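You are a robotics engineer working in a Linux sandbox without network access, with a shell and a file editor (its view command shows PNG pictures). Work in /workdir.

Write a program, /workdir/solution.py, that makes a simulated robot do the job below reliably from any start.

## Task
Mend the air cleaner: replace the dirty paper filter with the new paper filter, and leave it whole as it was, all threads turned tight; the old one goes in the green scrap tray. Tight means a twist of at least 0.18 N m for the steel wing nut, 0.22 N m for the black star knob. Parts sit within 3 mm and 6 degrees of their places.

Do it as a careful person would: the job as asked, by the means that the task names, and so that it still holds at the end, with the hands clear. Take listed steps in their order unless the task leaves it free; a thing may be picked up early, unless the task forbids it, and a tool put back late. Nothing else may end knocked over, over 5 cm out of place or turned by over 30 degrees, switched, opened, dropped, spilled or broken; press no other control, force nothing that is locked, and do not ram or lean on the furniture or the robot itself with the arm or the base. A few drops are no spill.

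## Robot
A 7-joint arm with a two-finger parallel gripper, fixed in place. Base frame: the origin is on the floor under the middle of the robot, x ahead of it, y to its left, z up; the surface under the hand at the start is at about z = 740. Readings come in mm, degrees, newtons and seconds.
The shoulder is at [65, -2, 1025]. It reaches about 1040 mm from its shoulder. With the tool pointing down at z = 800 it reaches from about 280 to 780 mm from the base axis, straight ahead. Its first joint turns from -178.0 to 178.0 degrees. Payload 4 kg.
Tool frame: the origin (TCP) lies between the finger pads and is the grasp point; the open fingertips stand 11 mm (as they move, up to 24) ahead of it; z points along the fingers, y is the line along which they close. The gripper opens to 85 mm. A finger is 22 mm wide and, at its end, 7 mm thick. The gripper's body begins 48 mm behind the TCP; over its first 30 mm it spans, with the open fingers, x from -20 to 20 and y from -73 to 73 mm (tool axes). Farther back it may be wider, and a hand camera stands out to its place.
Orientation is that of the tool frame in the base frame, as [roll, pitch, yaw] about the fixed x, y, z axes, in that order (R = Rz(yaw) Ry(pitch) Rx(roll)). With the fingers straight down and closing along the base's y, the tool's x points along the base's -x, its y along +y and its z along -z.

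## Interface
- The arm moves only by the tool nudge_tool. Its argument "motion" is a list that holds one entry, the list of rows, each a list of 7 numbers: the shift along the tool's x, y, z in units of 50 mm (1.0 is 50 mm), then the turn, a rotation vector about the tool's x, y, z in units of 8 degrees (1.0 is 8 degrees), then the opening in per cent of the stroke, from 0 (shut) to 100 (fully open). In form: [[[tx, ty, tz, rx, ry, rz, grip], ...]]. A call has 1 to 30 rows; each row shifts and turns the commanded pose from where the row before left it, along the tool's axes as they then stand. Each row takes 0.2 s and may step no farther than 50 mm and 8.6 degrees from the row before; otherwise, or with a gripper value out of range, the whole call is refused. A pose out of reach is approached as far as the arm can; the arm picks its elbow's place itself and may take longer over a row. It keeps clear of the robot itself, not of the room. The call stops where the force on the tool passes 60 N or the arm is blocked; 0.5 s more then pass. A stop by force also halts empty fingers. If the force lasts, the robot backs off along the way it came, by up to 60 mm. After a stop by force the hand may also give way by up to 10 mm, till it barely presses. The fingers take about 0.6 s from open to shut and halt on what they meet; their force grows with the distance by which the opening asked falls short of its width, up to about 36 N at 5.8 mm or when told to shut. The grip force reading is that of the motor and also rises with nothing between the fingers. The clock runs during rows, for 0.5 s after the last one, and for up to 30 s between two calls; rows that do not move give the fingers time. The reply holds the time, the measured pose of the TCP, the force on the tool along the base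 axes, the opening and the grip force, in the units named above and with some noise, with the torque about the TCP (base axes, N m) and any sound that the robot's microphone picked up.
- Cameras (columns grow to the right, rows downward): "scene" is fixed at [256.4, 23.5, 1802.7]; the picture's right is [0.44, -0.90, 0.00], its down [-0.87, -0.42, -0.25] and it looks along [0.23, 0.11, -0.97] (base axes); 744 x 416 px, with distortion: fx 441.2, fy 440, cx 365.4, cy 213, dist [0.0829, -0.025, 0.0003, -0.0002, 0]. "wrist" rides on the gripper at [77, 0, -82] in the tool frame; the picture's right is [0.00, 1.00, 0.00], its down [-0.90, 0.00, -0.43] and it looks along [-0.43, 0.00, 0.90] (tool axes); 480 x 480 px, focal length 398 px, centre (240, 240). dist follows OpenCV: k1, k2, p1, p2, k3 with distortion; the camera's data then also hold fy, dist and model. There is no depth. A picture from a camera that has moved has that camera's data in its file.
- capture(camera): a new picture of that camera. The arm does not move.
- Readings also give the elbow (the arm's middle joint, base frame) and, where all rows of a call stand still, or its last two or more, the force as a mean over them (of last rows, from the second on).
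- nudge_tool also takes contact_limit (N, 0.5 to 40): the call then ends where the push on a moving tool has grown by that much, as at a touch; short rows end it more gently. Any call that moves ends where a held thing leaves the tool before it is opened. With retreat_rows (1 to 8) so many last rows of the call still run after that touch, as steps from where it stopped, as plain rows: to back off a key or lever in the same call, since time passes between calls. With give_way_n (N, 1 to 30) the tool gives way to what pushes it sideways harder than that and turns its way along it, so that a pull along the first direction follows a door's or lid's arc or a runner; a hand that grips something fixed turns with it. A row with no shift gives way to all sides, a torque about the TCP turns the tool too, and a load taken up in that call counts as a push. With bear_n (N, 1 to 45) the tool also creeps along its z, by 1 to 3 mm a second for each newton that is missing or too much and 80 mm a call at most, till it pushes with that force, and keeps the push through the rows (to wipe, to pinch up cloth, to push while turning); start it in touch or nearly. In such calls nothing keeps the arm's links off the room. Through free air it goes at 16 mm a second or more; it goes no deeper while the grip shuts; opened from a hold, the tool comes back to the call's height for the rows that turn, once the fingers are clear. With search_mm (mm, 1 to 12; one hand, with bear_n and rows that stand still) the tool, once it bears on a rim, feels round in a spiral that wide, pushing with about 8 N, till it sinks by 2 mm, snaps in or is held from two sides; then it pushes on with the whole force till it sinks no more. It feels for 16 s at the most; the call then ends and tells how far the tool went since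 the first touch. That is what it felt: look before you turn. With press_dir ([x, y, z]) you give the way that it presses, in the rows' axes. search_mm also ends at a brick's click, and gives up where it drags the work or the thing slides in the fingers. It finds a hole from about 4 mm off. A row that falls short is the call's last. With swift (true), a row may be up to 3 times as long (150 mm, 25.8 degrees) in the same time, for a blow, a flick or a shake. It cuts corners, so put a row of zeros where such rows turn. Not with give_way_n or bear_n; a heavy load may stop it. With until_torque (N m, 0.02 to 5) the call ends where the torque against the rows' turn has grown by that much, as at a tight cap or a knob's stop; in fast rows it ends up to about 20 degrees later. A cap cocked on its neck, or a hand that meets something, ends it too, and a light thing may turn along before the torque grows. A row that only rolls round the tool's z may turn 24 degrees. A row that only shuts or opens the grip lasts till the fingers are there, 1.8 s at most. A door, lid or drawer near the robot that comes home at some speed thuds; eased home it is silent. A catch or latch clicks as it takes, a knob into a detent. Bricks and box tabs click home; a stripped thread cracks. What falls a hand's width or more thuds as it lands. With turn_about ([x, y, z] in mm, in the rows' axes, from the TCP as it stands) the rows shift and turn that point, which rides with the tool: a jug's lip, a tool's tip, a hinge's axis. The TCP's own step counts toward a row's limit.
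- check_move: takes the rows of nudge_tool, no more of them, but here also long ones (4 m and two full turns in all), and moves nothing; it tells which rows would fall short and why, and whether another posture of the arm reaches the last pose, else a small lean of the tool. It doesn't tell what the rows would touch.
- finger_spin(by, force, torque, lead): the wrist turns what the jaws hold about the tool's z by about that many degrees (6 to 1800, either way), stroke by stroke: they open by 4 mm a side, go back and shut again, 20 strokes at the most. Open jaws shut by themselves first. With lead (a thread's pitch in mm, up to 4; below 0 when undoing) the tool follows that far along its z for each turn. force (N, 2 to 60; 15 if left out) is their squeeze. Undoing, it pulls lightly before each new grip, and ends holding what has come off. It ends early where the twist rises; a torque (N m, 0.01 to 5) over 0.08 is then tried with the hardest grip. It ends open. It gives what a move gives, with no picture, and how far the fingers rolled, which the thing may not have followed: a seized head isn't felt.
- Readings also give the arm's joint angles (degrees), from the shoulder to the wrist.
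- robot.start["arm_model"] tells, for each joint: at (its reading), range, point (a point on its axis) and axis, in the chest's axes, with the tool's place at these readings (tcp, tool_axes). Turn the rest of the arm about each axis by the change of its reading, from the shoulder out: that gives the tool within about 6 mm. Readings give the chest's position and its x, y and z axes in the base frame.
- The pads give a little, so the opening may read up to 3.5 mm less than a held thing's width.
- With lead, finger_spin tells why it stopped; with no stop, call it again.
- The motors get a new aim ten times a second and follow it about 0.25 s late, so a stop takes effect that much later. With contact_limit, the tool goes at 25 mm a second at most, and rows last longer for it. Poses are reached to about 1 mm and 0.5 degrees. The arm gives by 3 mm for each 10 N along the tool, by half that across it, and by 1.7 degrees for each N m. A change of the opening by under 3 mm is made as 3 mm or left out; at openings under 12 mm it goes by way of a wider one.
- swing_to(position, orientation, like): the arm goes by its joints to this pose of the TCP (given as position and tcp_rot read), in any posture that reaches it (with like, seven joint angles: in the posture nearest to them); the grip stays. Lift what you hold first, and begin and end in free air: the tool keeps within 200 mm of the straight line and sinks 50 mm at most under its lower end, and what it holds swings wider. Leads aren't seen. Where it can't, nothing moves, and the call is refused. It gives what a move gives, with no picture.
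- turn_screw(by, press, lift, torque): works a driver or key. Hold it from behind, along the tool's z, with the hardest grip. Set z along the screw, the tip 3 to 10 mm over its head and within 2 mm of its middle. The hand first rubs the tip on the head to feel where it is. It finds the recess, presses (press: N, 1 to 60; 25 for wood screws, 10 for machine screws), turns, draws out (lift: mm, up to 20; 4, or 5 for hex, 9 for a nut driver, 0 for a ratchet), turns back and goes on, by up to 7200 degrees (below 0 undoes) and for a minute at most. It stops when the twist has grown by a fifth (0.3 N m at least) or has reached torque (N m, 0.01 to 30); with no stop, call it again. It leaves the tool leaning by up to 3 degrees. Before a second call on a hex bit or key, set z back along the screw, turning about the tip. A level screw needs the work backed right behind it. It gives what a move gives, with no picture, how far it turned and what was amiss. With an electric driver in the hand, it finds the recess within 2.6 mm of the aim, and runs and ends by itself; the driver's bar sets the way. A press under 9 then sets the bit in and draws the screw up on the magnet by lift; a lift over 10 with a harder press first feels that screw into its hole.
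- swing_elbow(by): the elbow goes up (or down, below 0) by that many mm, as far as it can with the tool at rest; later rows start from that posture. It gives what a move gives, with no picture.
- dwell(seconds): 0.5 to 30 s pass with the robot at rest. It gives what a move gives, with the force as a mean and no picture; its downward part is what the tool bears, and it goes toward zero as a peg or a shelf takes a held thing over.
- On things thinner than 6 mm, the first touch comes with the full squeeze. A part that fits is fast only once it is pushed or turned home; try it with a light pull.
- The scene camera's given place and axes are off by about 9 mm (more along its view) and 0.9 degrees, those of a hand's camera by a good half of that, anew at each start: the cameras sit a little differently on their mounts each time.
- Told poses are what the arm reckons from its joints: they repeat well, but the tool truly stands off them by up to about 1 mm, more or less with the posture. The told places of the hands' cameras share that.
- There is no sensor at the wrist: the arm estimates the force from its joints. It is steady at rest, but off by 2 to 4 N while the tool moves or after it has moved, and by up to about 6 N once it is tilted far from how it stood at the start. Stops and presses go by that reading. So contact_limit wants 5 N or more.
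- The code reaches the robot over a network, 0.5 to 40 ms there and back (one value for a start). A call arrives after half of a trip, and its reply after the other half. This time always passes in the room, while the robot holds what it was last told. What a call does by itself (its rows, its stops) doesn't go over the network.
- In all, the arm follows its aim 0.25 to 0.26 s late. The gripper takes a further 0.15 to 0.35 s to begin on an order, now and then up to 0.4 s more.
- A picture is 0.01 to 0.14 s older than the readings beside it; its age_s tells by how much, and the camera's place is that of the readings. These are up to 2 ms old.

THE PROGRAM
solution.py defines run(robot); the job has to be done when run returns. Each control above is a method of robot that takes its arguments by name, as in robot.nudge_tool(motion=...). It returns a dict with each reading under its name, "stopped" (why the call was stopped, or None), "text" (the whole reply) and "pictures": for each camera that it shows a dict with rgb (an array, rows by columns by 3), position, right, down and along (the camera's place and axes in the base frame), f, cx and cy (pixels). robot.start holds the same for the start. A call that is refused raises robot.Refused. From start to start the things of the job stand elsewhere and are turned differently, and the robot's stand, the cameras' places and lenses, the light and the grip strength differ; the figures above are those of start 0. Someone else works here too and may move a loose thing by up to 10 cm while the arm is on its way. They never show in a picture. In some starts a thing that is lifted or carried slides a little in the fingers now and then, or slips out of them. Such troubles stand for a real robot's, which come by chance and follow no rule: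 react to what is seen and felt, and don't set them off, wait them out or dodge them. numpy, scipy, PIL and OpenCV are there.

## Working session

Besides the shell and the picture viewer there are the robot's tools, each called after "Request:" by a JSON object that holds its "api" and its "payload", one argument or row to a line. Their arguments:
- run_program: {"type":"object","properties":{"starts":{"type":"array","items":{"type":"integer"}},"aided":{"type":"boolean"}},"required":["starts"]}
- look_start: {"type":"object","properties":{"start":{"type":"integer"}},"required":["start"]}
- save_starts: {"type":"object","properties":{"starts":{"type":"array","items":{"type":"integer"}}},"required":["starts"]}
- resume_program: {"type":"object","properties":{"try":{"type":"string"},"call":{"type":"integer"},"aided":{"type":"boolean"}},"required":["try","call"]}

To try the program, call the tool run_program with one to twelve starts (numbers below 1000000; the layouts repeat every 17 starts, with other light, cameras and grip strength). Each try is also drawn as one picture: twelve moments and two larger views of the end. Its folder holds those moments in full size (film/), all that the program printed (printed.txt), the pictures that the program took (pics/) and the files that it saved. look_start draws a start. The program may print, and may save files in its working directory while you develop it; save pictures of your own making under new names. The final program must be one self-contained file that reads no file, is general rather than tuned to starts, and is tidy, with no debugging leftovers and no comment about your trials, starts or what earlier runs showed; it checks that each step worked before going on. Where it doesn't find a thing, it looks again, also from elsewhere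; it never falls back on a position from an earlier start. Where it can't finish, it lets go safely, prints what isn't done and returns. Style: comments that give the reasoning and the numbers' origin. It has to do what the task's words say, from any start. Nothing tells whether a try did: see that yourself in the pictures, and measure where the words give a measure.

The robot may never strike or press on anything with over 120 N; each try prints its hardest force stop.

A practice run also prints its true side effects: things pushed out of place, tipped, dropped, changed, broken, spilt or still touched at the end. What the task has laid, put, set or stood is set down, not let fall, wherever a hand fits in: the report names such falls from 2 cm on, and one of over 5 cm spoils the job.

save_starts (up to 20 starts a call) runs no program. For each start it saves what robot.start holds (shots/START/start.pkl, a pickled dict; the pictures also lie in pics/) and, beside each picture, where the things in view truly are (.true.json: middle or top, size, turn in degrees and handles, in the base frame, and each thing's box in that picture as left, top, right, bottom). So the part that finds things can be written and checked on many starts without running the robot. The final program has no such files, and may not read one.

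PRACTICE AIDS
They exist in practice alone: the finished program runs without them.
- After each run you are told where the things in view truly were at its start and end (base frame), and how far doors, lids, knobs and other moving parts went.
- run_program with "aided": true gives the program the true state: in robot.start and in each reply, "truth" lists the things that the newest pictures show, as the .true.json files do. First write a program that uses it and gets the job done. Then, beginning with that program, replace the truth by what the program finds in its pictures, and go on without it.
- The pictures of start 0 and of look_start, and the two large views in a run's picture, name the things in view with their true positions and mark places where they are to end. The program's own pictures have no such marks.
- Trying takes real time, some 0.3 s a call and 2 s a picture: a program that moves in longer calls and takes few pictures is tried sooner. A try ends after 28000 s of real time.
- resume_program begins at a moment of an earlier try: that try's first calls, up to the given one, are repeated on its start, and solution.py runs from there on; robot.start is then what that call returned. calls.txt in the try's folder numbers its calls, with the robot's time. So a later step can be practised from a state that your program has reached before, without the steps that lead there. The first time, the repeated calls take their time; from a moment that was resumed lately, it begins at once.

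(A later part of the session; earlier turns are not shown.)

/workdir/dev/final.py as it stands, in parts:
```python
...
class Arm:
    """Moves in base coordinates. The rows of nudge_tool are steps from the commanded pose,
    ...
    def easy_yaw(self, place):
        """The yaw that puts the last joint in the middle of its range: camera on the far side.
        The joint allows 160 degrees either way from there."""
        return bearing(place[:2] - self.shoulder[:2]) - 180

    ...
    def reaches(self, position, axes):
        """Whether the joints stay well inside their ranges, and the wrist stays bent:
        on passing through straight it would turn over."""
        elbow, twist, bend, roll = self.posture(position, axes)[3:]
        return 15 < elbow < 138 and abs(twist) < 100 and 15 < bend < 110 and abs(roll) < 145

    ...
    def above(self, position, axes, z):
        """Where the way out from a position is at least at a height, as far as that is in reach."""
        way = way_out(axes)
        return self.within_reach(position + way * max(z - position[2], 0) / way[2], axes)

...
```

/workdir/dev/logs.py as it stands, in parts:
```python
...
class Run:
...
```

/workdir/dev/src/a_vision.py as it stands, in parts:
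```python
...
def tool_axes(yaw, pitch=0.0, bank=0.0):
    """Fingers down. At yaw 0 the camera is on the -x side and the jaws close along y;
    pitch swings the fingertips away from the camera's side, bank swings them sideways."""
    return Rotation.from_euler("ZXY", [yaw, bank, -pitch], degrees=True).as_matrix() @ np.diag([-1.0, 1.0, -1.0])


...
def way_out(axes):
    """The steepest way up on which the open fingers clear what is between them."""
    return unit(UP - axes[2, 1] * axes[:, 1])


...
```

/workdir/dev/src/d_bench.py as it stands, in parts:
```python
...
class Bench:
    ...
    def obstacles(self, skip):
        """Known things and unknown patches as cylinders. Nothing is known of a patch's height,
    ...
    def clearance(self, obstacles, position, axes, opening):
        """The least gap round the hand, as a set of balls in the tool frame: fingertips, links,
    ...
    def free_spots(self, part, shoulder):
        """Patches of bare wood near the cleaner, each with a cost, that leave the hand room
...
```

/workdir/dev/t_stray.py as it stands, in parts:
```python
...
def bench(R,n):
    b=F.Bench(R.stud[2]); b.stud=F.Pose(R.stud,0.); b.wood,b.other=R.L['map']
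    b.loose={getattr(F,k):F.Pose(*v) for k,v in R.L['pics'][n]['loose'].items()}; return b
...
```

```bash
cd /workdir; sed -n 331,720p dev/src/e_job.py; cat dev/src/z_dev.py dev/x_drop.py
```

```text
        self.bench.loose[part] = Pose(np.array([*part.shape.support(pose)[:2], place[2]]), pose.yaw)
        arm.go(arm.at_height(place[2] + part.shape.height + 45), stride=15)
        self.locate(part)

    def park(self):
        """Stand the held part on a free patch of the bench, as nearly upright as the hand allows."""
        arm, bench, grasp, part = self.arm, self.bench, self.grasp, self.grasp.part
        pitches = np.unique(np.clip(grasp.level, self.PITCHES[0] + np.array([0, 8, 16]), self.PITCHES[1]))
        for _ in range(5):
            position, yaw, pitch = self.choose_hand(part, part.opening, [
                (0.1 * cost + 2 * abs(pitch - grasp.level), grasp.hand_for(spot, yaw, pitch), yaw, pitch)
                for (spot, cost), pitch in product(bench.free_spots(part, arm.shoulder), pitches)
                for yaw in arm.easy_yaw(spot) + np.arange(-120, 121, 30)])
            spot = position - grasp.hand_for(np.zeros(3), yaw, pitch)
            # Something may have been put there. From 50 mm short of it, the camera sees past the held part.
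            self.travel(spot[:2] + polar(50, yaw), yaw, pitch)
            if bench.still_free(self.look(), spot, part.shape.radius + 30):
                return self.set_down(spot, yaw, pitch)
        raise GiveUp(f"there is no free place for the {part.name}")

    def see_held(self):
        """Where the held part's foot shows in the tool frame; it may have slid by some millimetres.
        If it is not made out, it is taken to sit as it was gripped."""
        picture, known = self.look(hide_held=False), self.held_pose()
        fits = [picture.refine(self.grasp.part.shape, Pose(known.foot - slid * UP, known.yaw), height=2.0, sideways=2.0)
                for slid in (0, -3, 3, 6, 9, 12)]
        seen = fits[0] if fits[0].score > best(fits).score - 0.05 else best(fits)
        return picture.tool.T @ ((seen if seen.score > SURE else known).foot - picture.tcp)

    # ---- work at the stud

    def grip_on_stud(self, part, yaw=None):
        arm, bench = self.arm, self.bench
        arm.grip(part.opening)
        height = self.sight(part)
        height = part.seat if abs(height - part.seat) < 2.5 else height
        pose = Pose(bench.on_stud(height), bench.stacked[part].yaw)
        if part.lead:
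            yaw = nearest(pose.yaw, part.shape.period, arm.easy_yaw(pose.foot) - 45)
        arm.go(pose.foot + (part.shape.height + 32) * UP, yaw)
        arm.sink(pose.foot + part.hold * UP, stride=3.0)
        if part.lead:
            return self.regrip(part, pose, yaw, firm=True)
        seen = self.look().refine(part.shape, pose, sideways=1.0)
        if not self.close_on(part, seen if seen.score > SURE else pose, part.width):
            raise Mishap(f"the {part.name} could not be gripped")

    def slide(self, height):
        """Move the held part along the stud till its foot is at a height. Where its hole catches
        on the stud's tip or collar, back off and try a little to the side."""
        arm, bench = self.arm, self.bench
        for shift in self.SPIRAL:
            target = self.grasp.hand_for(bench.on_stud(height) + [*shift, 0], arm.yaw, arm.pitch)
            target[2] = max(target[2], bench.height + LOWEST_HAND)
            arm.move([*target[:2], arm.position[2]])
            if arm.feel(target) or abs(target[2] - arm.tcp[2]) < 3.5:
                return
            arm.move(arm.position + 3.5 * np.sign(arm.tcp[2] - target[2]) * UP)
        raise Mishap(f"the {self.grasp.part.name} is stuck on the stud")

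    def take_off(self, part):
        """End with the part in the hand, clear of the stack."""
        if part in self.bench.loose:
            return self.pick(part)
        self.grip_on_stud(part)
        if part.lead:
            self.unscrew(part)
        del self.bench.stacked[part]
        self.slide(part.entry + 6)

    def bring(self, part):
        """Fetch a part and hold it just above where it enters the stack."""
        arm, bench = self.arm, self.bench
        self.pick(part)
        # Over the stud the hand can slant only outward, and to turn a part it has to be upright.
        if self.grasp.level > 1 or self.grasp.level < -1 and (part.lead or part is COVER):
            self.park()
            self.pick(part)
        grasp, easy = self.grasp, arm.easy_yaw(bench.stud.foot)
        yaw = easy + 155 if part.lead else easy
        if part is COVER:
            yaw = easy + np.clip(nearest(self.label - grasp.turn - easy, 360, 0), -150, 150)
        gripped = None if part.soft else self.see_held()
        self.travel(grasp.hand_for(bench.stud.foot, yaw, grasp.level), yaw, grasp.level)
        if not part.soft:
            # The camera tells the distance along its view less well: 0.6 mm in x for each in z.
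            shift = self.see_held() - gripped
            if abs(shift[0] + 0.6 * shift[2]) > 1.0:
                grasp.offset = grasp.offset + shift * [1, 0, 1]
        arm.sink(grasp.hand_for(bench.on_stud(part.entry + 12), yaw, grasp.level))

    def square_cover(self):
        """Turn the seated cover till its label faces the way it did. The reading is good to a degree."""
        arm, bench = self.arm, self.bench
        for _ in range(4):
            label = label_bearing(self.look_round(bench.on_stud(KNOB.seat + KNOB.hold + 8)), bench.on_stud(COVER.seat))
            error = nearest(label - self.label, 360, 0)
            if abs(error) < 2.1:
                return
            self.grip_on_stud(COVER, arm.easy_yaw(bench.stud.foot) + error / 2)
            arm.roll(arm.yaw - error, sweep=4)
            self.let_go()
            self.sight(COVER)
        raise Mishap("the cover does not stay turned as it was")

    # ---- threads

    def regrip(self, part, pose, start, firm):
        """With the fingers open round a nut or knob, turn them to a yaw near `start` that suits
        it, and shut them."""
        arm, bench = self.arm, self.bench
        across = 0 if firm else part.across
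        for _ in range(3):
            bench.stack(part, pose)
            arm.roll(nearest(pose.yaw + across, part.shape.period, start))
            seen = self.look().find(part.shape, bench.stacked[part], 1, pose.yaw + np.arange(-30, 31, 6),
                                    sideways=0.15, height=1.0)
            if seen.score > SURE - 0.1:
                bench.stack(part, seen)
            pose = bench.stacked[part]
            yaw, position = nearest(pose.yaw + across, part.shape.period, arm.yaw), pose.foot + part.hold * UP
            if abs(yaw - arm.yaw) > 3 or np.linalg.norm(position - arm.position) > 0.6:
                arm.move(position, yaw)
            if self.close_on(part, pose, part.firm if firm else part.width):
                return
        raise Mishap(f"the {part.name} could not be gripped")

    def is_caught(self):
        """Pull on the gripped nut or knob by 2.5 mm, about 8 N. If the thread holds it,
        the arm gives instead of rising."""
        arm = self.arm
        low, before = arm.position, arm.tcp[2]
        arm.move(low + 2.5 * UP, stride=1.25)
        caught = arm.tcp[2] - before < 1.4
        arm.move(low)
        return caught

    def unscrew(self, part):
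        """From the firm grip: break it loose, then undo it stroke by stroke in the carrying grip."""
        arm, easy = self.arm, self.arm.easy_yaw(self.bench.stud.foot)
        arm.roll(arm.yaw + 90, sweep=5)
        for _ in range(24):
            self.regrip(part, self.let_go(), easy - part.stroke / 2, firm=False)
            arm.roll(min(arm.yaw + part.stroke, easy + 160))
            arm.move(arm.position + part.lead * part.stroke / 360 * UP)
            if not self.is_caught():
                return
        raise Mishap(f"the {part.name} did not come off")

    def screw_on(self, part):
        """With the part held on its thread: turn it under a light push till it takes, then till
        it is tight. Gives the pose in which it was left."""
        arm, easy = self.arm, self.arm.easy_yaw(self.bench.stud.foot)
        start = easy + 155 - part.shape.period / 2
        for _ in range(4):
            arm.move(arm.at_height(arm.tcp[2] - 1.2))
            arm.roll(easy - 155, sweep=8, until_torque=0.5)
            arm.move(arm.at_height(arm.tcp[2]))
            if self.is_caught():
                break
            self.regrip(part, self.let_go(), start, firm=False)
        else:
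            raise Mishap(f"the {part.name} did not take its thread")
        pose = self.let_go()
        for _ in range(24):
            self.regrip(part, pose, start, firm=True)
            felt_tight, wound = self.tighten(easy - 140), arm.true_yaw
            pose = self.let_go()
            # The arm gives by 1.7 degrees per N m, so springing back by 0.55 proves over 0.3 N m.
            if felt_tight and wound - arm.true_yaw > 0.55:
                return pose
        raise Mishap(f"the {part.name} did not get tight")

    def tighten(self, end):
        """One stroke to the yaw `end`; True if it got tight on the way. The torque reading is
        noisy (0.12 N m), so a stop is followed up in small steps, and about twice the
        required twist is asked for. Past the seat, the twist grows by 0.02 N m a degree."""
        arm = self.arm
        for _ in range(10):
            if arm.yaw < end + 3 or arm.roll(end, sweep=6, until_torque=0.3):
                break
            twists = []
            while arm.yaw > end - 18 and len(twists) < 20 and (len(twists) < 5 or np.mean(twists[-3:]) > 0.12):
                arm.roll(arm.yaw - 3)
                twists.append(arm.reading["wrist_torque"][2])
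                if len(twists) > 1 and np.mean(twists[-2:]) > 0.42:
                    return True
        return False

    # ---- the steps

    def remove(self, part):
        if part in self.bench.stacked or apart(self.bench.loose[part].foot, self.bench.stud.foot) < 110:
            self.take_off(part)
            self.park()

    def scrap(self, part):
        arm, bench = self.arm, self.bench
        for _ in range(3):
            if part in bench.loose:
                self.travel(bench.loose[TRAY].foot, arm.easy_yaw(bench.loose[TRAY].foot))
                self.locate(TRAY)
                self.locate(part)
                if bench.in_tray(part):
                    return
            self.take_off(part)
            # From 150 mm short of the tray, the camera sees all of it past the held filter.
            place = bench.loose[TRAY].foot
            self.lookout(place[:2] + polar(150, arm.easy_yaw(place)))
            place = self.locate(TRAY).foot + TRAY_FLOOR * UP
            self.set_down(place, arm.easy_yaw(place), self.grasp.level)
        raise Mishap(f"the {part.name} is not in the tray")

    def install(self, part):
        arm, bench = self.arm, self.bench
        if part in bench.loose:
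            self.bring(part)
        else:
            self.grip_on_stud(part)
        height = self.held_pose().foot[2] - bench.height
        self.slide(min(height, part.thread or part.seat) - 1.5)
        if part.lead:
            left = self.screw_on(part)
        else:
            arm.relax()
            left = self.let_go()
        bench.stack(part, Pose(bench.on_stud(part.seat), left.yaw))
        if abs(self.sight(part) - part.seat) > 2.5:
            raise Mishap(f"the {part.name} is not on its seat")
        if part is COVER:
            self.square_cover()

    # ---- putting mishaps right

    def unload(self):
        """Empty the hand and raise it. What it may still hold, in whatever way, is carried
        to a free patch if it comes along, and lowered by feel before it is let go."""
        arm, bench = self.arm, self.bench
        arm.grip(arm.opening)       # after a slip, the fingers are still on their way
        if self.grasp and arm.width > 5:
            part = self.grasp.part
            spots = bench.free_spots(part, arm.shoulder)
            if spots and arm.probe(arm.raised(bench.height + STUD_TOP + 45 + part.shape.height), stride=2.0):
                arm.probe(arm.within_reach(np.array([*spots[0][0][:2], arm.position[2]]), arm.axes), stride=5.0)
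            arm.probe(arm.at_height(bench.height + max(part.hold / 2, 26)), stride=2.0)
            arm.relax()
        arm.grip(85 if self.grasp else arm.opening)
        self.grasp = None
        arm.probe(arm.raised(bench.height + self.HIGH), stride=4.0)
        arm.grip(85)

    def suspects(self, shape, trail):
        """Places where a lost part may be, likeliest first; `trail` is where the hand has been."""
        bench = self.bench

        def nearest_first(places):
            return sorted(places, key=lambda place: min(apart(place, been) for been in trail))

        if apart(trail[0], bench.stud.foot) < 50:
            yield bench.stud.foot
        for place in [0.9 * been for been in trail] + self.LOOKOUTS[:5]:
            yield from nearest_first(bench.strays(self.lookout(place), shape))[:3]
        # A part beside the cleaner or in the tray makes no patch of its own on the wood.
        hidden = [bench.stud.foot + [*polar(68, angle), 0] for angle in range(0, 360, 60)]
        hidden += [bench.loose[TRAY].to_base(np.array([*polar(32, angle), 0])) for angle in range(45, 360, 90)]
        yield from nearest_first([bench.stud.foot, *hidden, *(np.array([*been[:2], bench.height]) for been in trail)])
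        for place in self.LOOKOUTS[5:]:
            yield from nearest_first(bench.strays(self.lookout(place), shape))[:3]

    def hunt(self, part, trail):
        """Search for a part in any attitude, looking at each suspect place from four sides.
        With so much freedom chance fits score higher, so only a clear one ends the search early."""
        bench, shape = self.bench, part.shape
        searched, found = [], Pose(trail[0])
        for place in self.suspects(shape, trail):
            if any(apart(place, done) < 20 for done in searched) or apart(place, self.arm.shoulder) < 200:
                continue
            searched.append(place)
            if apart(place, bench.stud.foot) < 1:
                # Hung on the stud, it may be at any height, but cannot lean far.
                offsets = np.vstack([grid(15, 3) + z * UP for z in np.arange(part.seat - 6, STUD_TOP + 5, 3)])
                most = 35
            else:
                offsets = grid(36, 3) + bench.floor(place + grid(36, 3))[:, None] * UP
                most = 90 if part.soft else 180     # the foam's two ends are alike
            pose = triangulate(self.look_at(place, 215 + 0.3 * shape.height), shape, place, offsets, most)
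            others = [known for other, known in bench.loose.items() if other is not TRAY]
            if all(apart(shape.support(pose), known.foot) > 15 for known in others):
                found = best([found, pose])
            if found.score > SURE + 0.1:
                break
        if found.score < SURE:
            raise GiveUp(f"the {part.name} is lost")
        return found

    def right(self, part, pose):
        """Take a part that leans or lies, with the jaws square to its lean, and stand it up
        as far as the hand's pitch allows. One that is upside down takes two such turns.
        A round one that lies may be taken with the hand banked about it, for a longer reach."""
        arm, bench, shape = self.arm, self.bench, part.shape
        opening = part.opening if pose.lean < 120 else 85
        yaws = bearing(pose.axes[:, 2]) + np.arange(0, 360, 180 if 8 < pose.lean < 172 else 30)
        banks = (0, -20, 20, -35, 35) if abs(pose.lean - 90) < 15 and not shape.period else (0,)
        options = []
        for yaw, pitch, bank in product(yaws, range(self.PITCHES[1], self.PITCHES[0], -5), banks):
            level = pitch + bearing((pose.axes[2, 2], pose.axes[:2, 2] @ polar(1, yaw)))
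            left = abs(level - np.clip(level, *self.PITCHES))
            cost = 0.8 * left + 0.25 * abs(level) + 0.1 * abs(pitch) + 0.5 * abs(bank)
            options.append((cost, self.grip_point(part, pose, tool_axes(yaw, pitch, bank)), yaw, pitch, bank))
        position, yaw, pitch, bank = self.choose_hand(part, opening, options)
        axes = tool_axes(yaw, pitch, bank)
        arm.grip(opening)
        self.travel(arm.above(position, axes, bench.height + self.HIGH), yaw, pitch, bank, height=self.HIGH)
        arm.sink(position + (shape.height + 20) * way_out(axes))
        arm.probe(position, stride=2.5)
        if not self.close_on(part, pose):
            raise Mishap(f"the {part.name} could not be gripped where it lies")
        grasp, support = self.grasp, shape.support(pose)
        if apart(support, bench.stud.foot) < 0.6 * shape.radius:
            # Hung on the stud, it has to be straightened and centred before it can be drawn off.
            height = pose.foot[2] - bench.height + shape.radius * np.sin(np.radians(pose.lean))
            arm.probe(grasp.hand_for(bench.on_stud(height), yaw, grasp.level), stride=1.0, pitch=grasp.level)
            self.slide(max(height, part.entry) + 6)
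        self.park()

    def recover(self, part):
        """Find a part again, and end with it upright on the stud or the bench."""
        bench, trail = self.bench, [self.arm.tcp]
        self.unload()
        if part is None:
            return
        trail.append(self.arm.tcp)
        for known in (bench.loose, bench.stacked):
            if part in known:
                trail.append(known.pop(part).foot)
        pose = self.hunt(part, [place for i, place in enumerate(trail) if all(apart(place, p) > 40 for p in trail[:i])])
        height = pose.foot[2] - bench.height
        if pose.lean < 5 and apart(pose.foot, bench.stud.foot) < 3:
            bench.stack(part, pose)
        elif pose.lean < 8 and height < 10:
            bench.stand(part, Pose(pose.foot - (height if height < 2.5 else 0) * UP, pose.yaw))
        else:
            self.right(part, pose)

    def mend(self):
        """Work through the steps; each is begun again after a mishap, up to twelve times."""
        while self.steps:
            name, step, part = self.steps[0]
            for attempt in range(12):
                try:
                    if attempt:
                        self.recover(part)
                    step(part)
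                    break
                except Mishap as mishap:
                    print(f"To {name} went wrong: {mishap}.")
            else:
                raise GiveUp("it went wrong too often")
            del self.steps[0]
        self.lookout(self.LOOKOUTS[0])


def run(robot):
    job = Job(robot)
    try:
        job.mend()
        print("The air cleaner is mended.")
    except (GiveUp, Mishap, robot.Refused) as reason:
        with suppress(Mishap):
            job.unload()
        print(f"Stopped: {reason}. Not done: {'; '.join(name for name, _, _ in job.steps) or 'raise the hand'}.")


# ======== development logging (not part of the final program)
import pickle, traceback, functools, time as _time
LOG = dict(pics=[], fits=[], truth=[])
_depth = [0]
def _f(v, n=1): return np.round(np.asarray(v, float), n).tolist()
def _say(*a): print('  ' * _depth[0] + ' '.join(str(x) for x in a))
def _name(shape):
    for k, v in globals().items():
        if isinstance(v, Part) and v.shape is shape: return k
    return 'CLEANER'
_TRUTH = dict(KNOB='knob', COVER='cover', NUT='wing nut', RETAINER='retainer', FOAM='foam', DIRTY='dirty', NEW='new paper', TRAY='green scrap')
def _truth(p, name):
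    for t in getattr(p, 'truth', None) or []:
        if _TRUTH.get(name, '?') in t['name'] and 'centre' in t: return 'T %s z%s y%s t%s' % (t['centre'][:2], t['foot_top_z'][0], t['yaw'], t['tilt'])
    return ''
def _wrap(cls, name, before=None, after=None, indent=False):
    f = getattr(cls, name)
    @functools.wraps(f)
    def g(self, *a, **k):
        if before: before(self, *a, **k)
        _depth[0] += indent
        try: r = f(self, *a, **k)
        finally: _depth[0] -= indent
        if after: after(self, r, *a, **k)
        return r
    setattr(cls, name, g)
def _arg(a): return a.name if isinstance(a, Part) else _f(a) if isinstance(a, (np.ndarray, float)) and np.size(a) < 4 else '' if isinstance(a, (Pose, Picture, list, Shape, np.ndarray)) else a
for _n in [n for n, v in vars(Job).items() if callable(v) and n not in ('__init__', 'look', 'travel_height', 'travel', 'held_pose', 'mend', 'lookout', 'let_go', 'grip_point', 'choose_hand', 'close_on', 'suspects', 'see_held', 'look_round', 'look_at', 'check_foam')]:
    _wrap(Job, _n, lambda s, *a, _n=_n, **k: _say('>', _n, *[_arg(x) for x in a], 't=%.0f' % s.arm.reading['clock']),
          lambda s, r, *a, _n=_n, **k: _say('<', _n, r if isinstance(r, (bool, np.bool_)) else _f(r, 2)) if isinstance(r, (bool, np.bool_, tuple, float)) else None, True)
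def _looked(job, p, **k):
    p.n = len(LOG['pics']); r = p.raw; p.truth = r.get('truth'); LOG['job'] = job
    LOG['pics'].append({**{k: v for k, v in r.items() if k not in ('pictures', 'text')}, 'cam': {k: v for k, v in r['pictures']['wrist'].items() if k != 'rgb'},
                        'mount': job.camera.mount.copy(), 'margin': job.camera.margin,
                        'grasp': job.grasp and (_name(job.grasp.part.shape), job.grasp.offset.copy(), job.grasp.turn, job.grasp.level),
                        'loose': {_name(q.shape): (v.foot.copy(), v.yaw) for q, v in job.bench.loose.items()}})
_wrap(Picture, '__init__', lambda s, r, c: setattr(s, 'raw', r))
_wrap(Job, 'look', after=_looked)
_in = [0]
def _fitted(kind):
    def after(p, r, shape, around, *a, **k):
        if kind == 'find': _in[0] -= 1
        if _in[0]: return
        nm = _name(shape); d = p.tool.T @ (r.foot - around.foot)
        _say('#%d' % p.n, kind, nm, _f(r.foot), 'yaw %.1f' % (r.yaw % 360), 'dtool', _f(d, 2), 'dyaw %.1f' % (r.yaw - around.yaw), 'S %.2f' % r.score, _truth(p, nm))
    return after
_wrap(Picture, 'find', lambda *a, **k: _in.__setitem__(0, _in[0] + 1), _fitted('find'))
_wrap(Picture, 'refine', after=_fitted('refine'))
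def _heldtruth(arm):
    job = LOG.get('job')
    if not job or not job.grasp: return ''
    nm = _name(job.grasp.part.shape)
    for t in arm.reading.get('truth') or []:
        if _TRUTH[nm] in t['name'] and 'centre' in t:
            return 'H%s t%s y%s' % (_f(arm.tool.T @ (np.array(t['centre']) - arm.tcp)), t['tilt'], t['yaw'])
    return ''
def _moved(arm, poses, **k):
    if arm.reading['clock'] > _CAP: raise SystemError('time cap')
    x = arm.reading; e = Rotation.from_matrix(arm.tool @ arm.axes.T).as_rotvec(degrees=True)
    snd = [l[:90] for l in x['text'].split('\n') if 'sound' in l.lower() or 'hear' in l.lower()]
    _say('. %s y%.1f p%.0f%s' % (x['position'], arm.yaw, arm.pitch, ' b%d' % arm.angles[2] if arm.angles[2] else ''), 'e', _f(arm.tcp - arm.position), '%.1f' % e[2], 'F', x['contact_force'], 'Tz', x['wrist_torque'][2], 'w', x['gripper_width'], x['gripper_force'], 'j7 %.0f' % x['joint angles'][6], _heldtruth(arm),
         'n%d' % len(poses), *[f'{a[:2]}={b}' for a, b in k.items()], ('STOP ' + x['stopped'][8:70]) if x['stopped'] else ('SHORT ' + x['text'].split('out of reach')[1][35:130]) if arm.hindrance else '', *snd)
_CAP = 3000
_follow = Arm.follow
def _logged_follow(arm, poses, **k):
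    try: return _follow(arm, poses, **k)
    finally: _moved(arm, poses, **k)
Arm.follow = _logged_follow
_held = Job.see_held
def _see_held(job):
    _in[0] += 1; r = None
    try:
        r = _held(job); return r
    finally: _in[0] = 0; _say('#%d held' % (len(LOG['pics']) - 1), r if r is None else _f(r, 2), _heldtruth(job.arm))
Job.see_held = _see_held
_tri = triangulate
def triangulate(pictures, shape, place, offsets, most):
    t = _time.time(); r = _tri(pictures, shape, place, offsets, most)
    _say('#%d triangulate' % pictures[0].n, _name(shape), 'at', _f(place), '->', _f(r.foot), 'mid', _f(r.to_base(shape.height / 2 * UP)), 'lean %.0f way %.0f S %.2f' % (r.lean, bearing(r.axes[:, 2]), r.score), '%.0fs' % (_time.time() - t), next(filter(None, (_truth(p, _name(shape)) for p in pictures)), ''))
    return r
_lab = label_bearing
def label_bearing(pictures, foot):
    r = _lab(pictures, foot); _say('label', r, _truth(pictures[0], 'COVER')); return r
_wrap(Bench, 'still_free', after=lambda s, r, p, *a: _say('#%d still_free' % p.n, r))
_strays = Bench.strays
Bench.strays = lambda s, p, q: list(_strays(s, p, q))
_wrap(Bench, 'strays', after=lambda s, r, p, *a: _say('#%d strays' % p.n, [_f(x[:2], 0) for x in r]))
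_wrap(Arm, 'swing', after=lambda s, *a: _say('swung', s.reading['joint angles'], s.reading['clock'], _f(s.tcp - s.position), s.reading['stopped']))
_wrap(Job, 'adjust', after=lambda s, *a, **k: _say('mount', _f(s.camera.mount, 2), 'stud', _f(s.bench.stud.foot, 2), '%.1f' % s.bench.stud.yaw, 'wood', _f(s.camera.wood, 2)))
_run = run
def run(robot):
    try: _run(robot)
    except Exception: print(traceback.format_exc()[-1500:])
    finally:
        job = LOG.pop('job', None)
        if job: LOG.update(wood=job.camera.wood, mount=job.camera.mount, map=(job.bench.wood, job.bench.other), stud=job.bench.stud and job.bench.stud.foot)
        pickle.dump(LOG, open('log.pkl', 'wb'))
        print(' ' * 2000)
        print('END', job and job.arm.reading['clock'])

import random
_P, _CAP = 0.4, 6000
class _Dropper:
    def __init__(s, robot):
        s.robot, s.start, s.Refused = robot, robot.start, robot.Refused
        s.rng = random.Random(int(sum(robot.start['position']) * 10) + _SEED); s.g = None; s.left = 1e9; s.count = 0
    def __getattr__(s, n): return getattr(s.robot, n)
    def nudge_tool(s, motion, **k):
        job = LOG.get('job'); g = job and job.grasp; rows = motion[0]
        if g is not s.g:
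            s.g = g; s.left = s.rng.uniform(30, 480) if g and s.rng.random() < _P and s.count < 6 and g.part.name in _PARTS else 1e9
        for i, r in enumerate(rows):
            s.left -= 50 * np.linalg.norm(r[:3])
            if s.left < 0:
                s.left = 1e9; s.count += 1
                wide = min(100, 100 * (job.arm.width + 14) / 85.3)
                k = {a: b for a, b in k.items() if a != 'contact_limit' or True}
                cut = rows[:max(i - 1, 0)] + [q[:6] + [wide] for q in rows[max(i - 1, 0):i + 2]]
                s.robot.nudge_tool(motion=[cut], **k)
                s.robot.nudge_tool(motion=[[[0] * 6 + [wide]] * 2])
                x = s.robot.nudge_tool(motion=[[[0] * 6 + [r[6]]]])
                x['stopped'] = 'stopped in row 1: the held thing left the tool; the commanded pose is now the measured one'
                print('DROP', g.part.name, x['position'], [(t['centre'], t['foot_top_z'][0], t['tilt']) for t in x.get('truth') or [] if 'centre' in t and _TRUTH[_name(g.part.shape)] in t['name']])
                return x
        return s.robot.nudge_tool(motion=motion, **k)
_run2 = run
def run(robot): _run2(_Dropper(robot))
_SEED = 0
_PARTS = [p.name for p in (DIRTY, NEW, *STACK)]
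```

```bash
cd /workdir; cat dev/t_stray.py; cat dev/logs.py; cat dev/ev.sh; dev/ev.sh 026 15 | head -60
```

```text
from logs import *
def bench(R,n):
    b=F.Bench(R.stud[2]); b.stud=F.Pose(R.stud,0.); b.wood,b.other=R.L['map']
    b.loose={getattr(F,k):F.Pose(*v) for k,v in R.L['pics'][n]['loose'].items()}; return b
NM={'star knob':'KNOB','cover':'COVER','wing nut':'NUT','retainer':'RETAINER','foam sleeve':'FOAM','dirty filter':'DIRTY','new filter':'NEW'}
TR=dict(KNOB='knob', COVER='cover', NUT='wing nut', RETAINER='retainer', FOAM='foam', DIRTY='dirty', NEW='new paper')
if __name__=='__main__':
  tot=fa=0
  for run,starts in ((26,[1,3,4,6,8,10,11,13,14,15,16,0]),(25,[2,3,5,12])):
    for st in starts:
        R=Run(run,st); part=None; k=0
        for l in open(R.dir+'/printed.txt'):
            m=re.search(r'> hunt ([a-z ]+?)  t=',l)
            if m: part=NM[m[1]]
            m=re.search(r'#(\d+) strays (.*)',l)
            if m and k<9:
                k+=1; n=int(m[1]); p=R.pic(n); c=[x[:2].round() for x in bench(R,n).strays(p,getattr(F,part).shape)]; old=eval(m[2]); t=R.truth(n,TR[part])
                d=lambda cs: round(min([F.apart(x,t['centre']) for x in cs]+[999])) if t else None
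                extra=[x.tolist() for x in c if all(F.apart(x,o)>20 for o in old)]
                tot+=1; fa+=len(extra)
                if extra or (t and d(c)>30): print(run,st,n,part,t and t['centre'],'old',d(old),len(old),'new',d(c),extra)
  print(tot,fa)
import pickle,glob,re,sys,numpy as np,cv2
from PIL import Image
sys.path.insert(0,'/workdir/dev')
import final as F
class Run:
    def __init__(s,run,start):
        s.dir=f'/workdir/runs/{run:03d}_start{start}'; s.L=pickle.load(open(s.dir+'/log.pkl','rb'))
        s.files=sorted(glob.glob(s.dir+'/pics/*wrist.png'),key=lambda f:int(re.search(r'(\d+)_wrist',f)[1]))[1:]
        s.cam=F.Camera(); s.cam.mount=s.L['mount']; s.cam.wood=s.L['wood']; s.cam.margin=1.0; s.n=len(s.L['pics']); s.stud=s.L['stud']
    def pic(s,n):
        r=dict(s.L['pics'][n]); r['pictures']={'wrist':{**r['cam'],'rgb':np.array(Image.open(s.files[n]).convert('RGB'))}}
        p=F.Picture(r,s.cam); p.truth=r.get('truth') or []; p.raw=r; return p
    def truth(s,n,name): return next((t for t in s.L['pics'][n].get('truth') or [] if name in t['name'] and 'centre' in t),None)
#!/bin/bash
# events of an injector run
r=$1; shift
for s in "$@"; do echo "=== $s"; grep -nE "DROP|went wrong|triangulate.* S 0\.[5-9]|Stopped|mended|Error" runs/${r}_start$s/printed.txt | sed -E 's/ +/ /g; s/, /,/g; s/at \[[^]]*\] -> \[[^]]*\] //; s/went wrong//; s/Not done.*//' | cut -c1-150; done
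=== 15
175:DROP star knob [599.8,93.6,960.2] [([690.0,-148.0,755.0],733.0,90)]
177:To take off the star knob : it slipped from the fingers.
200: #27 triangulate KNOB mid [691.0,-147.3,754.3] lean 91 way -142 S 0.77 11s T [690.0,-148.0] z733.0 y-52.0 t90
210:DROP star knob [604.7,57.6,960.2] [([716.0,38.0,755.0],733.0,90)]
212:To take off the star knob : it slipped from the fingers.
229: #32 triangulate KNOB mid [717.1,38.1,754.9] lean 90 way -86 S 0.87 27s T [716.0,38.0] z733.0 y-176.0 t90
239:DROP star knob [547.3,257.1,960.4] [([661.0,444.0,750.0],740.0,180)]
241:To take off the star knob : it slipped from the fingers.
258: #37 triangulate KNOB mid [661.1,445.1,749.4] lean 178 way -51 S 0.79 26s T [661.0,444.0] z740.0 y-150.0 t180
496:DROP wing nut [600.2,-40.1,811.4] [([603.0,-60.0,746.0],735.0,130)]
498:To take off the wing nut : it slipped from the fingers.
519: #68 triangulate NUT mid [604.0,-59.7,746.4] lean 131 way -68 S 0.82 38s T [603.0,-60.0] z735.0 y-159.0 t130
735:DROP retainer [601.2,110.8,959.9] []
737:To fit the retainer : it slipped from the fingers.
759: #113 triangulate RETAINER mid [593.8,27.3,747.4] lean 180 way 108 S 0.95 12s 
771:DROP retainer [478.6,172.3,962.9] []
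773:To fit the retainer : it slipped from the fingers.
789: #118 triangulate RETAINER mid [446.5,139.1,746.7] lean 180 way 13 S 0.93 5s 
858:To fit the retainer : the retainer could not be picked up.
873: #138 triangulate RETAINER mid [438.3,372.5,746.8] lean 180 way -46 S 0.94 9s T [437.0,372.0] z740.0 y-55.0 t180
942:To fit the retainer : the retainer could not be picked up.
957: #158 triangulate RETAINER mid [445.9,361.4,747.2] lean 180 way -154 S 0.96 6s T [445.0,361.0] z740.0 y-98.0 t180
1029:To fit the retainer : the retainer could not be picked up.
1044: #178 triangulate RETAINER mid [449.1,353.9,747.2] lean 180 way 107 S 0.95 13s T [448.0,353.0] z740.0 y68.0 t180
1117:To fit the retainer : the retainer could not be picked up.
1132: #198 triangulate RETAINER mid [438.8,375.2,747.1] lean 180 way 50 S 0.94 9s 
1202:To fit the retainer : the retainer could not be picked up.
1217: #218 triangulate RETAINER mid [446.3,365.0,746.8] lean 180 way 123 S 0.95 6s T [445.0,364.0] z740.0 y91.0 t180
1288:To fit the retainer : the retainer could not be picked up.
1303: #238 triangulate RETAINER mid [441.3,357.6,747.1] lean 180 way -62 S 0.95 6s 
1371:To fit the retainer : the retainer could not be picked up.
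1386: #258 triangulate RETAINER mid [447.5,363.4,747.2] lean 180 way -41 S 0.94 6s 
1453:To fit the retainer : the retainer could not be picked up.
1468: #278 triangulate RETAINER mid [450.3,370.3,746.8] lean 180 way 157 S 0.95 8s 
1537:To fit the retainer : the retainer could not be picked up.
1552: #298 triangulate RETAINER mid [442.6,357.6,746.9] lean 180 way -9 S 0.95 5s T [442.0,357.0] z740.0 y10.0 t180
1621:To fit the retainer : the retainer could not be picked up.
1627:Stopped: it  too often. 
```

```bash
cd /workdir; sed -n 789,860p runs/026_start15/printed.txt | cut -c1-190; cd dev; cat > t_tmp.py <<'E'
from t_stray import *
from itertools import product
R=Run(26,15); n=139
b=bench(R,n); print(R.stud,{k.name:v.foot.round() for k,v in b.loose.items()})
class Rb: start={'chest position':[0,0,1024.8],'gripper_width':85,'position':[0,0,0],'tcp_rot':[180,0,180]}
arm=F.Arm(Rb); part=F.RETAINER
obs=b.obstacles(part)
spots=b.free_spots(part,arm.shoulder)
for pitch in (-78,-70,-62):
    res=[]
    for spot,cost in spots:
        for dy in np.arange(-150,151,15):
            yaw=arm.easy_yaw(spot)+dy; axes=F.tool_axes(yaw,pitch); pos=spot+30*F.UP
            way=[arm.above(pos,axes,b.height+265),pos+33*F.way_out(axes),pos]
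            if all(arm.reaches(p,axes) for p in way): res.append((round(b.clearance(obs,pos,axes,46)),dy,spot[:2].tolist(),round(cost)))
    print(pitch,len(res),sorted(res)[::-1][:6], sorted({r[1] for r in res}))
E
python t_tmp.py
```

```text
    #118 triangulate RETAINER at [445.0, 137.9, 739.5] -> [446.4, 139.1, 753.2] mid [446.5, 139.1, 746.7] lean 180 way 13 S 0.93 5s 
  > right retainer  t=1140
    . [444.4, 137.9, 961.1] y-295.3 p0 e [-0.6, -0.0, 1.0] 0.2 F [-1.9, -1.2, -0.9] Tz 0.02 w 84.7 0.1 j7 -123  n1 
    . [449.4, 146.7, 1004.5] y-107.0 p35 e [0.6, -0.4, 0.0] -0.2 F [0.1, -0.9, -0.5] Tz 0.06 w 84.7 0.0 j7 33  n24 
    . [448.4, 147.0, 855.9] y-107.0 p35 e [-0.4, -0.2, -0.6] -0.2 F [0.5, -1.3, -0.1] Tz -0.01 w 84.7 0.0 j7 25  n30 co=6.0 
    . [448.5, 146.7, 796.4] y-107.0 p35 e [-0.4, -0.5, -0.9] -0.2 F [-0.2, -1.9, -0.1] Tz -0.01 w 84.7 0.0 j7 22  n12 co=6.0 
    . [448.8, 147.2, 764.3] y-107.0 p35 e [-0.1, 0.0, -0.0] -0.2 F [-0.5, -0.2, -0.3] Tz 0.1 w 84.7 0.0 j7 21  n14 co=6.0 
    . [448.6, 147.1, 764.4] y-107.0 p35 e [-0.3, -0.1, 0.1] -0.2 F [-0.7, -0.4, -0.1] Tz 0.11 w 56.3 38.0 j7 21  n1 
    > park t=1166
      . [449.0, 147.0, 960.5] y-107.0 p35 e [0.1, -0.2, 0.4] -0.2 F [0.4, -0.6, -0.9] Tz -0.16 w 56.3 38.0 j7 30 H[2.3, -0.1, 19.8] t180 y56.0 n8 
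      . [372.1, 433.0, 960.4] y-221.2 p-62 e [-0.3, 0.1, 0.3] 0.1 F [-0.5, -3.0, 1.3] Tz 0.49 w 56.3 38.1 j7 -112 H[3.9, 0.8, 21.1] t83 y-154.0 n19 
      #122 still_free True
      > set_down [410.0, 400.0, 739.5] -221.2 -62.0 t=1173
        swung [80.8, 55.9, 1.9, 63.6, 48.7, 98.9, -130.4] 1176.3 [0.0, -0.4, -0.1] None
        . [396.4, 412.0, 959.6] y-221.2 p-62 e [0.4, -0.2, -0.5] -0.1 F [-1.4, -1.2, 1.8] Tz 0.31 w 56.3 38.1 j7 -131 H[3.7, 0.9, 20.9] t83 y-154.0 n2 
        . [396.1, 412.1, 809.9] y-221.2 p-62 e [0.1, -0.1, -0.3] -0.0 F [-1.0, -2.4, 0.4] Tz 0.62 w 56.3 37.5 j7 -142 H[3.8, 0.7, 19.6] t83 y-154.0 n30 co=6.0 
        . [396.0, 412.1, 795.0] y-221.2 p-62 e [-0.0, -0.1, -0.1] -0.1 F [-1.5, -1.8, 0.8] Tz 0.57 w 56.3 38.0 j7 -142 H[4.0, 1.4, 20.3] t83 y-154.0 n4 co=6.0 
        . [396.2, 411.9, 775.0] y-221.2 p-62 e [0.2, -0.3, -0.0] -0.0 F [-1.6, -0.6, 2.0] Tz 0.57 w 56.3 38.4 j7 -143 H[4.2, 0.7, 20.7] t83 y-154.0 n24 co=6.0 STOP in row 24: the force on th
        . [396.1, 412.0, 775.0] y-221.2 p-62 e [0.1, -0.2, -0.0] -0.0 F [-1.9, -0.6, 2.0] Tz 0.56 w 56.3 37.5 j7 -143 H[4.0, 1.4, 20.2] t83 y-154.0 n4 co=6.0 STOP in row 4: the force on the 
        . [396.1, 412.0, 775.0] y-221.2 p-62 e [0.1, -0.2, -0.0] -0.1 F [-2.0, -0.8, 1.9] Tz 0.55 w 56.3 37.7 j7 -143 H[3.9, 1.3, 20.2] t83 y-154.0 n1 
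        . [396.1, 412.0, 775.0] y-221.2 p-62 e [0.1, -0.2, -0.0] -0.1 F [-2.0, -0.4, 1.2] Tz 0.54 w 85.1 0.1 j7 -143 H[1.2, 3.0, 64.1] t180 y-55.0 n1 
        . [395.9, 411.6, 797.5] y-221.2 p-62 e [-0.1, -0.6, -0.0] -0.1 F [-1.9, -1.6, 1.2] Tz 0.41 w 85.1 0.0 j7 -142  n2 
        > locate retainer t=1195
          #123 find RETAINER [418.3, 391.3, 739.5] yaw 92.4 dtool [5.54, 0.94, 10.38] dyaw -0.0 S 0.11 T [437.0, 372.0] z740.0 y-55.0 t180
          #123 find RETAINER [437.2, 372.7, 739.5] yaw 92.4 dtool [18.0, 2.45, 33.71] dyaw 0.0 S 0.28 T [437.0, 372.0] z740.0 y-55.0 t180
          . [395.6, 411.8, 960.3] y-221.2 p-62 e [-0.4, -0.4, 0.2] -0.1 F [-1.6, -1.4, 0.5] Tz 0.29 w 85.1 0.0 j7 -130  n7 
          . [349.6, 399.1, 1140.0] y-126.0 p-25 e [-0.5, -0.6, 0.5] 0.2 F [-0.3, 0.3, -2.0] Tz 0.12 w 85.1 0.0 j7 -8  n13 
          #124 find RETAINER [438.7, 371.7, 739.5] yaw 92.4 dtool [-5.43, 39.69, -2.68] dyaw -0.0 S 0.71 T [437.0, 372.0] z740.0 y-55.0 t180
> install retainer t=1200
  > bring retainer t=1200
    > pick retainer t=1200
      . [349.8, 399.1, 1140.0] y-126.0 p-25 e [-0.3, -0.6, 0.5] 0.1 F [-0.4, 0.0, -1.7] Tz 0.13 w 46.0 0.1 j7 -9  n1 
      swung [51.3, 6.9, -2.8, 87.1, 0.3, 61.1, 0.1] 1205.4 [0.3, -0.2, 0.2] None
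      . [439.0, 371.3, 959.6] y-132.6 p0 e [0.3, -0.4, -0.5] 0.3 F [-0.8, 0.1, -1.6] Tz 0.09 w 46.0 0.0 j7 4  n6 
      > locate retainer t=1207
        #125 find RETAINER [437.1, 371.2, 739.5] yaw 92.4 dtool [-1.5, -0.9, -0.0] dyaw -0.0 S 0.41 T [437.0, 372.0] z740.0 y-55.0 t180
        #125 find RETAINER [437.1, 371.2, 739.5] yaw 92.4 dtool [-1.5, -0.9, -0.0] dyaw -0.0 S 0.41 T [437.0, 372.0] z740.0 y-55.0 t180
        . [378.8, 371.1, 1139.9] y-130.6 p-25 e [0.0, -0.6, 0.5] -0.2 F [-0.6, -0.5, -1.0] Tz 0.06 w 46.0 0.1 j7 -0  n5 
        #126 find RETAINER [438.1, 371.4, 739.5] yaw 92.4 dtool [-0.61, -0.31, -0.29] dyaw -0.0 S 0.70 T [437.0, 372.0] z740.0 y-55.0 t180
      . [438.2, 371.0, 960.0] y-132.6 p0 e [0.1, -0.4, -0.1] 0.2 F [0.3, 0.2, 0.8] Tz 0.0 w 46.0 0.1 j7 4  n5 
      > locate retainer t=1211
        #127 find RETAINER [437.2, 371.6, 739.5] yaw 92.4 dtool [-0.43, -0.72, 0.0] dyaw -0.0 S 0.38 T [437.0, 372.0] z740.0 y-55.0 t180
        #127 find RETAINER [437.2, 371.6, 739.5] yaw 92.4 dtool [-0.43, -0.72, 0.0] dyaw -0.0 S 0.38 T [437.0, 372.0] z740.0 y-55.0 t180
        . [377.8, 370.9, 1140.0] y-130.6 p-25 e [-0.3, -0.5, 0.5] 0.2 F [-0.4, 0.1, -1.2] Tz -0.03 w 46.0 0.0 j7 0  n5 
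        #128 find RETAINER [438.0, 372.0, 739.5] yaw 92.4 dtool [0.38, -0.38, 0.17] dyaw -0.0 S 0.65 T [437.0, 372.0] z740.0 y-55.0 t180
      . [438.4, 371.9, 960.6] y-132.6 p0 e [0.4, -0.1, 0.5] -0.2 F [-0.4, 0.1, -0.5] Tz -0.1 w 46.0 0.1 j7 4  n5 
      > locate retainer t=1214
        #129 find RETAINER [437.1, 371.7, 739.5] yaw 92.4 dtool [-0.84, -0.49, -0.0] dyaw -0.0 S 0.36 T [437.0, 372.0] z740.0 y-55.0 t180
        #129 find RETAINER [437.1, 371.7, 739.5] yaw 92.4 dtool [-0.84, -0.49, -0.0] dyaw -0.0 S 0.36 T [437.0, 372.0] z740.0 y-55.0 t180
        . [377.6, 372.3, 1139.1] y-130.5 p-25 e [-0.5, 0.3, -0.4] 0.1 F [-0.9, -0.4, -0.3] Tz 0.12 w 46.0 0.0 j7 0  n5 
        #130 find RETAINER [438.2, 371.9, 739.5] yaw 92.4 dtool [0.04, 0.19, 0.02] dyaw -0.0 S 0.67 T [437.0, 372.0] z740.0 y-55.0 t180
      . [437.9, 371.1, 960.3] y-132.6 p0 e [-0.3, -0.8, 0.2] 0.2 F [-0.2, 0.1, -0.1] Tz -0.03 w 46.0 0.0 j7 5  n5 
      > locate retainer t=1218
        #131 find RETAINER [437.3, 371.6, 739.5] yaw 92.4 dtool [-0.81, -0.53, 0.0] dyaw -0.0 S 0.39 T [437.0, 372.0] z740.0 y-55.0 t180
        #131 find RETAINER [437.3, 371.6, 739.5] yaw 92.4 dtool [-0.81, -0.53, 0.0] dyaw -0.0 S 0.39 T [437.0, 372.0] z740.0 y-55.0 t180
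        . [377.5, 371.8, 1139.3] y-130.5 p-25 e [-0.7, -0.1, -0.2] -0.2 F [-1.0, -0.4, -1.5] Tz 0.1 w 46.0 0.1 j7 -0  n5 
        #132 find RETAINER [438.2, 371.7, 739.5] yaw 92.4 dtool [-0.13, 0.07, -0.06] dyaw -0.0 S 0.68 T [437.0, 372.0] z740.0 y-55.0 t180
      . [438.7, 371.8, 960.2] y-132.6 p0 e [0.5, 0.1, 0.1] -0.2 F [-0.9, 1.4, -0.3] Tz 0.06 w 46.0 0.1 j7 4  n5 
      > locate retainer t=1221
        #133 find RETAINER [437.0, 371.7, 739.5] yaw 92.4 dtool [-0.83, -0.9, 0.01] dyaw -0.0 S 0.36 T [437.0, 372.0] z740.0 y-55.0 t180
        #133 find RETAINER [437.0, 371.7, 739.5] yaw 92.4 dtool [-0.83, -0.9, 0.01] dyaw -0.0 S 0.36 T [437.0, 372.0] z740.0 y-55.0 t180
        . [377.3, 370.9, 1139.4] y-130.6 p-25 e [-0.9, -0.8, -0.1] -0.0 F [-0.5, 1.1, -0.3] Tz -0.08 w 46.0 0.0 j7 0  n5 
        #134 find RETAINER [438.1, 371.6, 739.5] yaw 92.4 dtool [-0.18, 0.01, -0.08] dyaw -0.0 S 0.69 T [437.0, 372.0] z740.0 y-55.0 t180
      . [438.1, 370.8, 959.5] y-132.6 p0 e [0.0, -0.7, -0.6] 0.0 F [-0.2, 0.5, -0.6] Tz 0.16 w 46.0 0.1 j7 4  n5 
      > locate retainer t=1224
        #135 find RETAINER [436.9, 371.8, 739.5] yaw 92.4 dtool [-0.56, -1.01, 0.0] dyaw -0.0 S 0.38 T [437.0, 372.0] z740.0 y-55.0 t180
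        #135 find RETAINER [436.9, 371.8, 739.5] yaw 92.4 dtool [-0.56, -1.01, 0.0] dyaw -0.0 S 0.38 T [437.0, 372.0] z740.0 y-55.0 t180
        . [379.0, 371.3, 1139.1] y-130.6 p-25 e [0.9, -0.2, -0.4] 0.0 F [-1.2, -0.2, -0.9] Tz 0.1 w 46.0 0.1 j7 0  n5 
        #136 find RETAINER [438.0, 371.7, 739.5] yaw 92.4 dtool [0.09, -0.15, 0.04] dyaw -0.0 S 0.71 T [437.0, 372.0] z740.0 y-55.0 t180
To fit the retainer went wrong: the retainer could not be picked up.
> recover retainer t=1227
  > unload t=1227
[600.89767184 110.69796113 739.49993237] {'scrap tray': array([ 569., -200.,  740.]), 'star knob': array([541., 257., 739.]), 'cover': array([451., -20., 739.]), 'wing nut': array([515., 358., 739.]), 'dirty filter': array([ 570., -198.,  744.])}
-78 10 [(-30, np.int64(90), [640.0, -30.0], 267), (-30, np.int64(90), [640.0, -40.0], 180), (-30, np.int64(90), [620.0, -30.0], 303), (-30, np.int64(90), [620.0, -40.0], 214), (-36, np.int64(90), [610.0, -30.0], 312), (-41, np.int64(-90), [640.0, -40.0], 180)] [np.int64(-90), np.int64(90)]
-70 10 [(-13, np.int64(90), [640.0, -30.0], 267), (-13, np.int64(90), [640.0, -40.0], 180), (-14, np.int64(90), [620.0, -30.0], 303), (-20, np.int64(90), [610.0, -30.0], 312), (-22, np.int64(90), [620.0, -40.0], 214), (-42, np.int64(-90), [640.0, -40.0], 180)] [np.int64(-90), np.int64(90)]
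-62 18 [(4, np.int64(90), [640.0, -30.0], 267), (4, np.int64(90), [640.0, -40.0], 180), (-1, np.int64(90), [620.0, -30.0], 303), (-2, np.int64(75), [640.0, -30.0], 267), (-6, np.int64(90), [610.0, -30.0], 312), (-8, np.int64(90), [620.0, -40.0], 214)] [np.int64(-90), np.int64(-75), np.int64(75), np.int64(90)]
```

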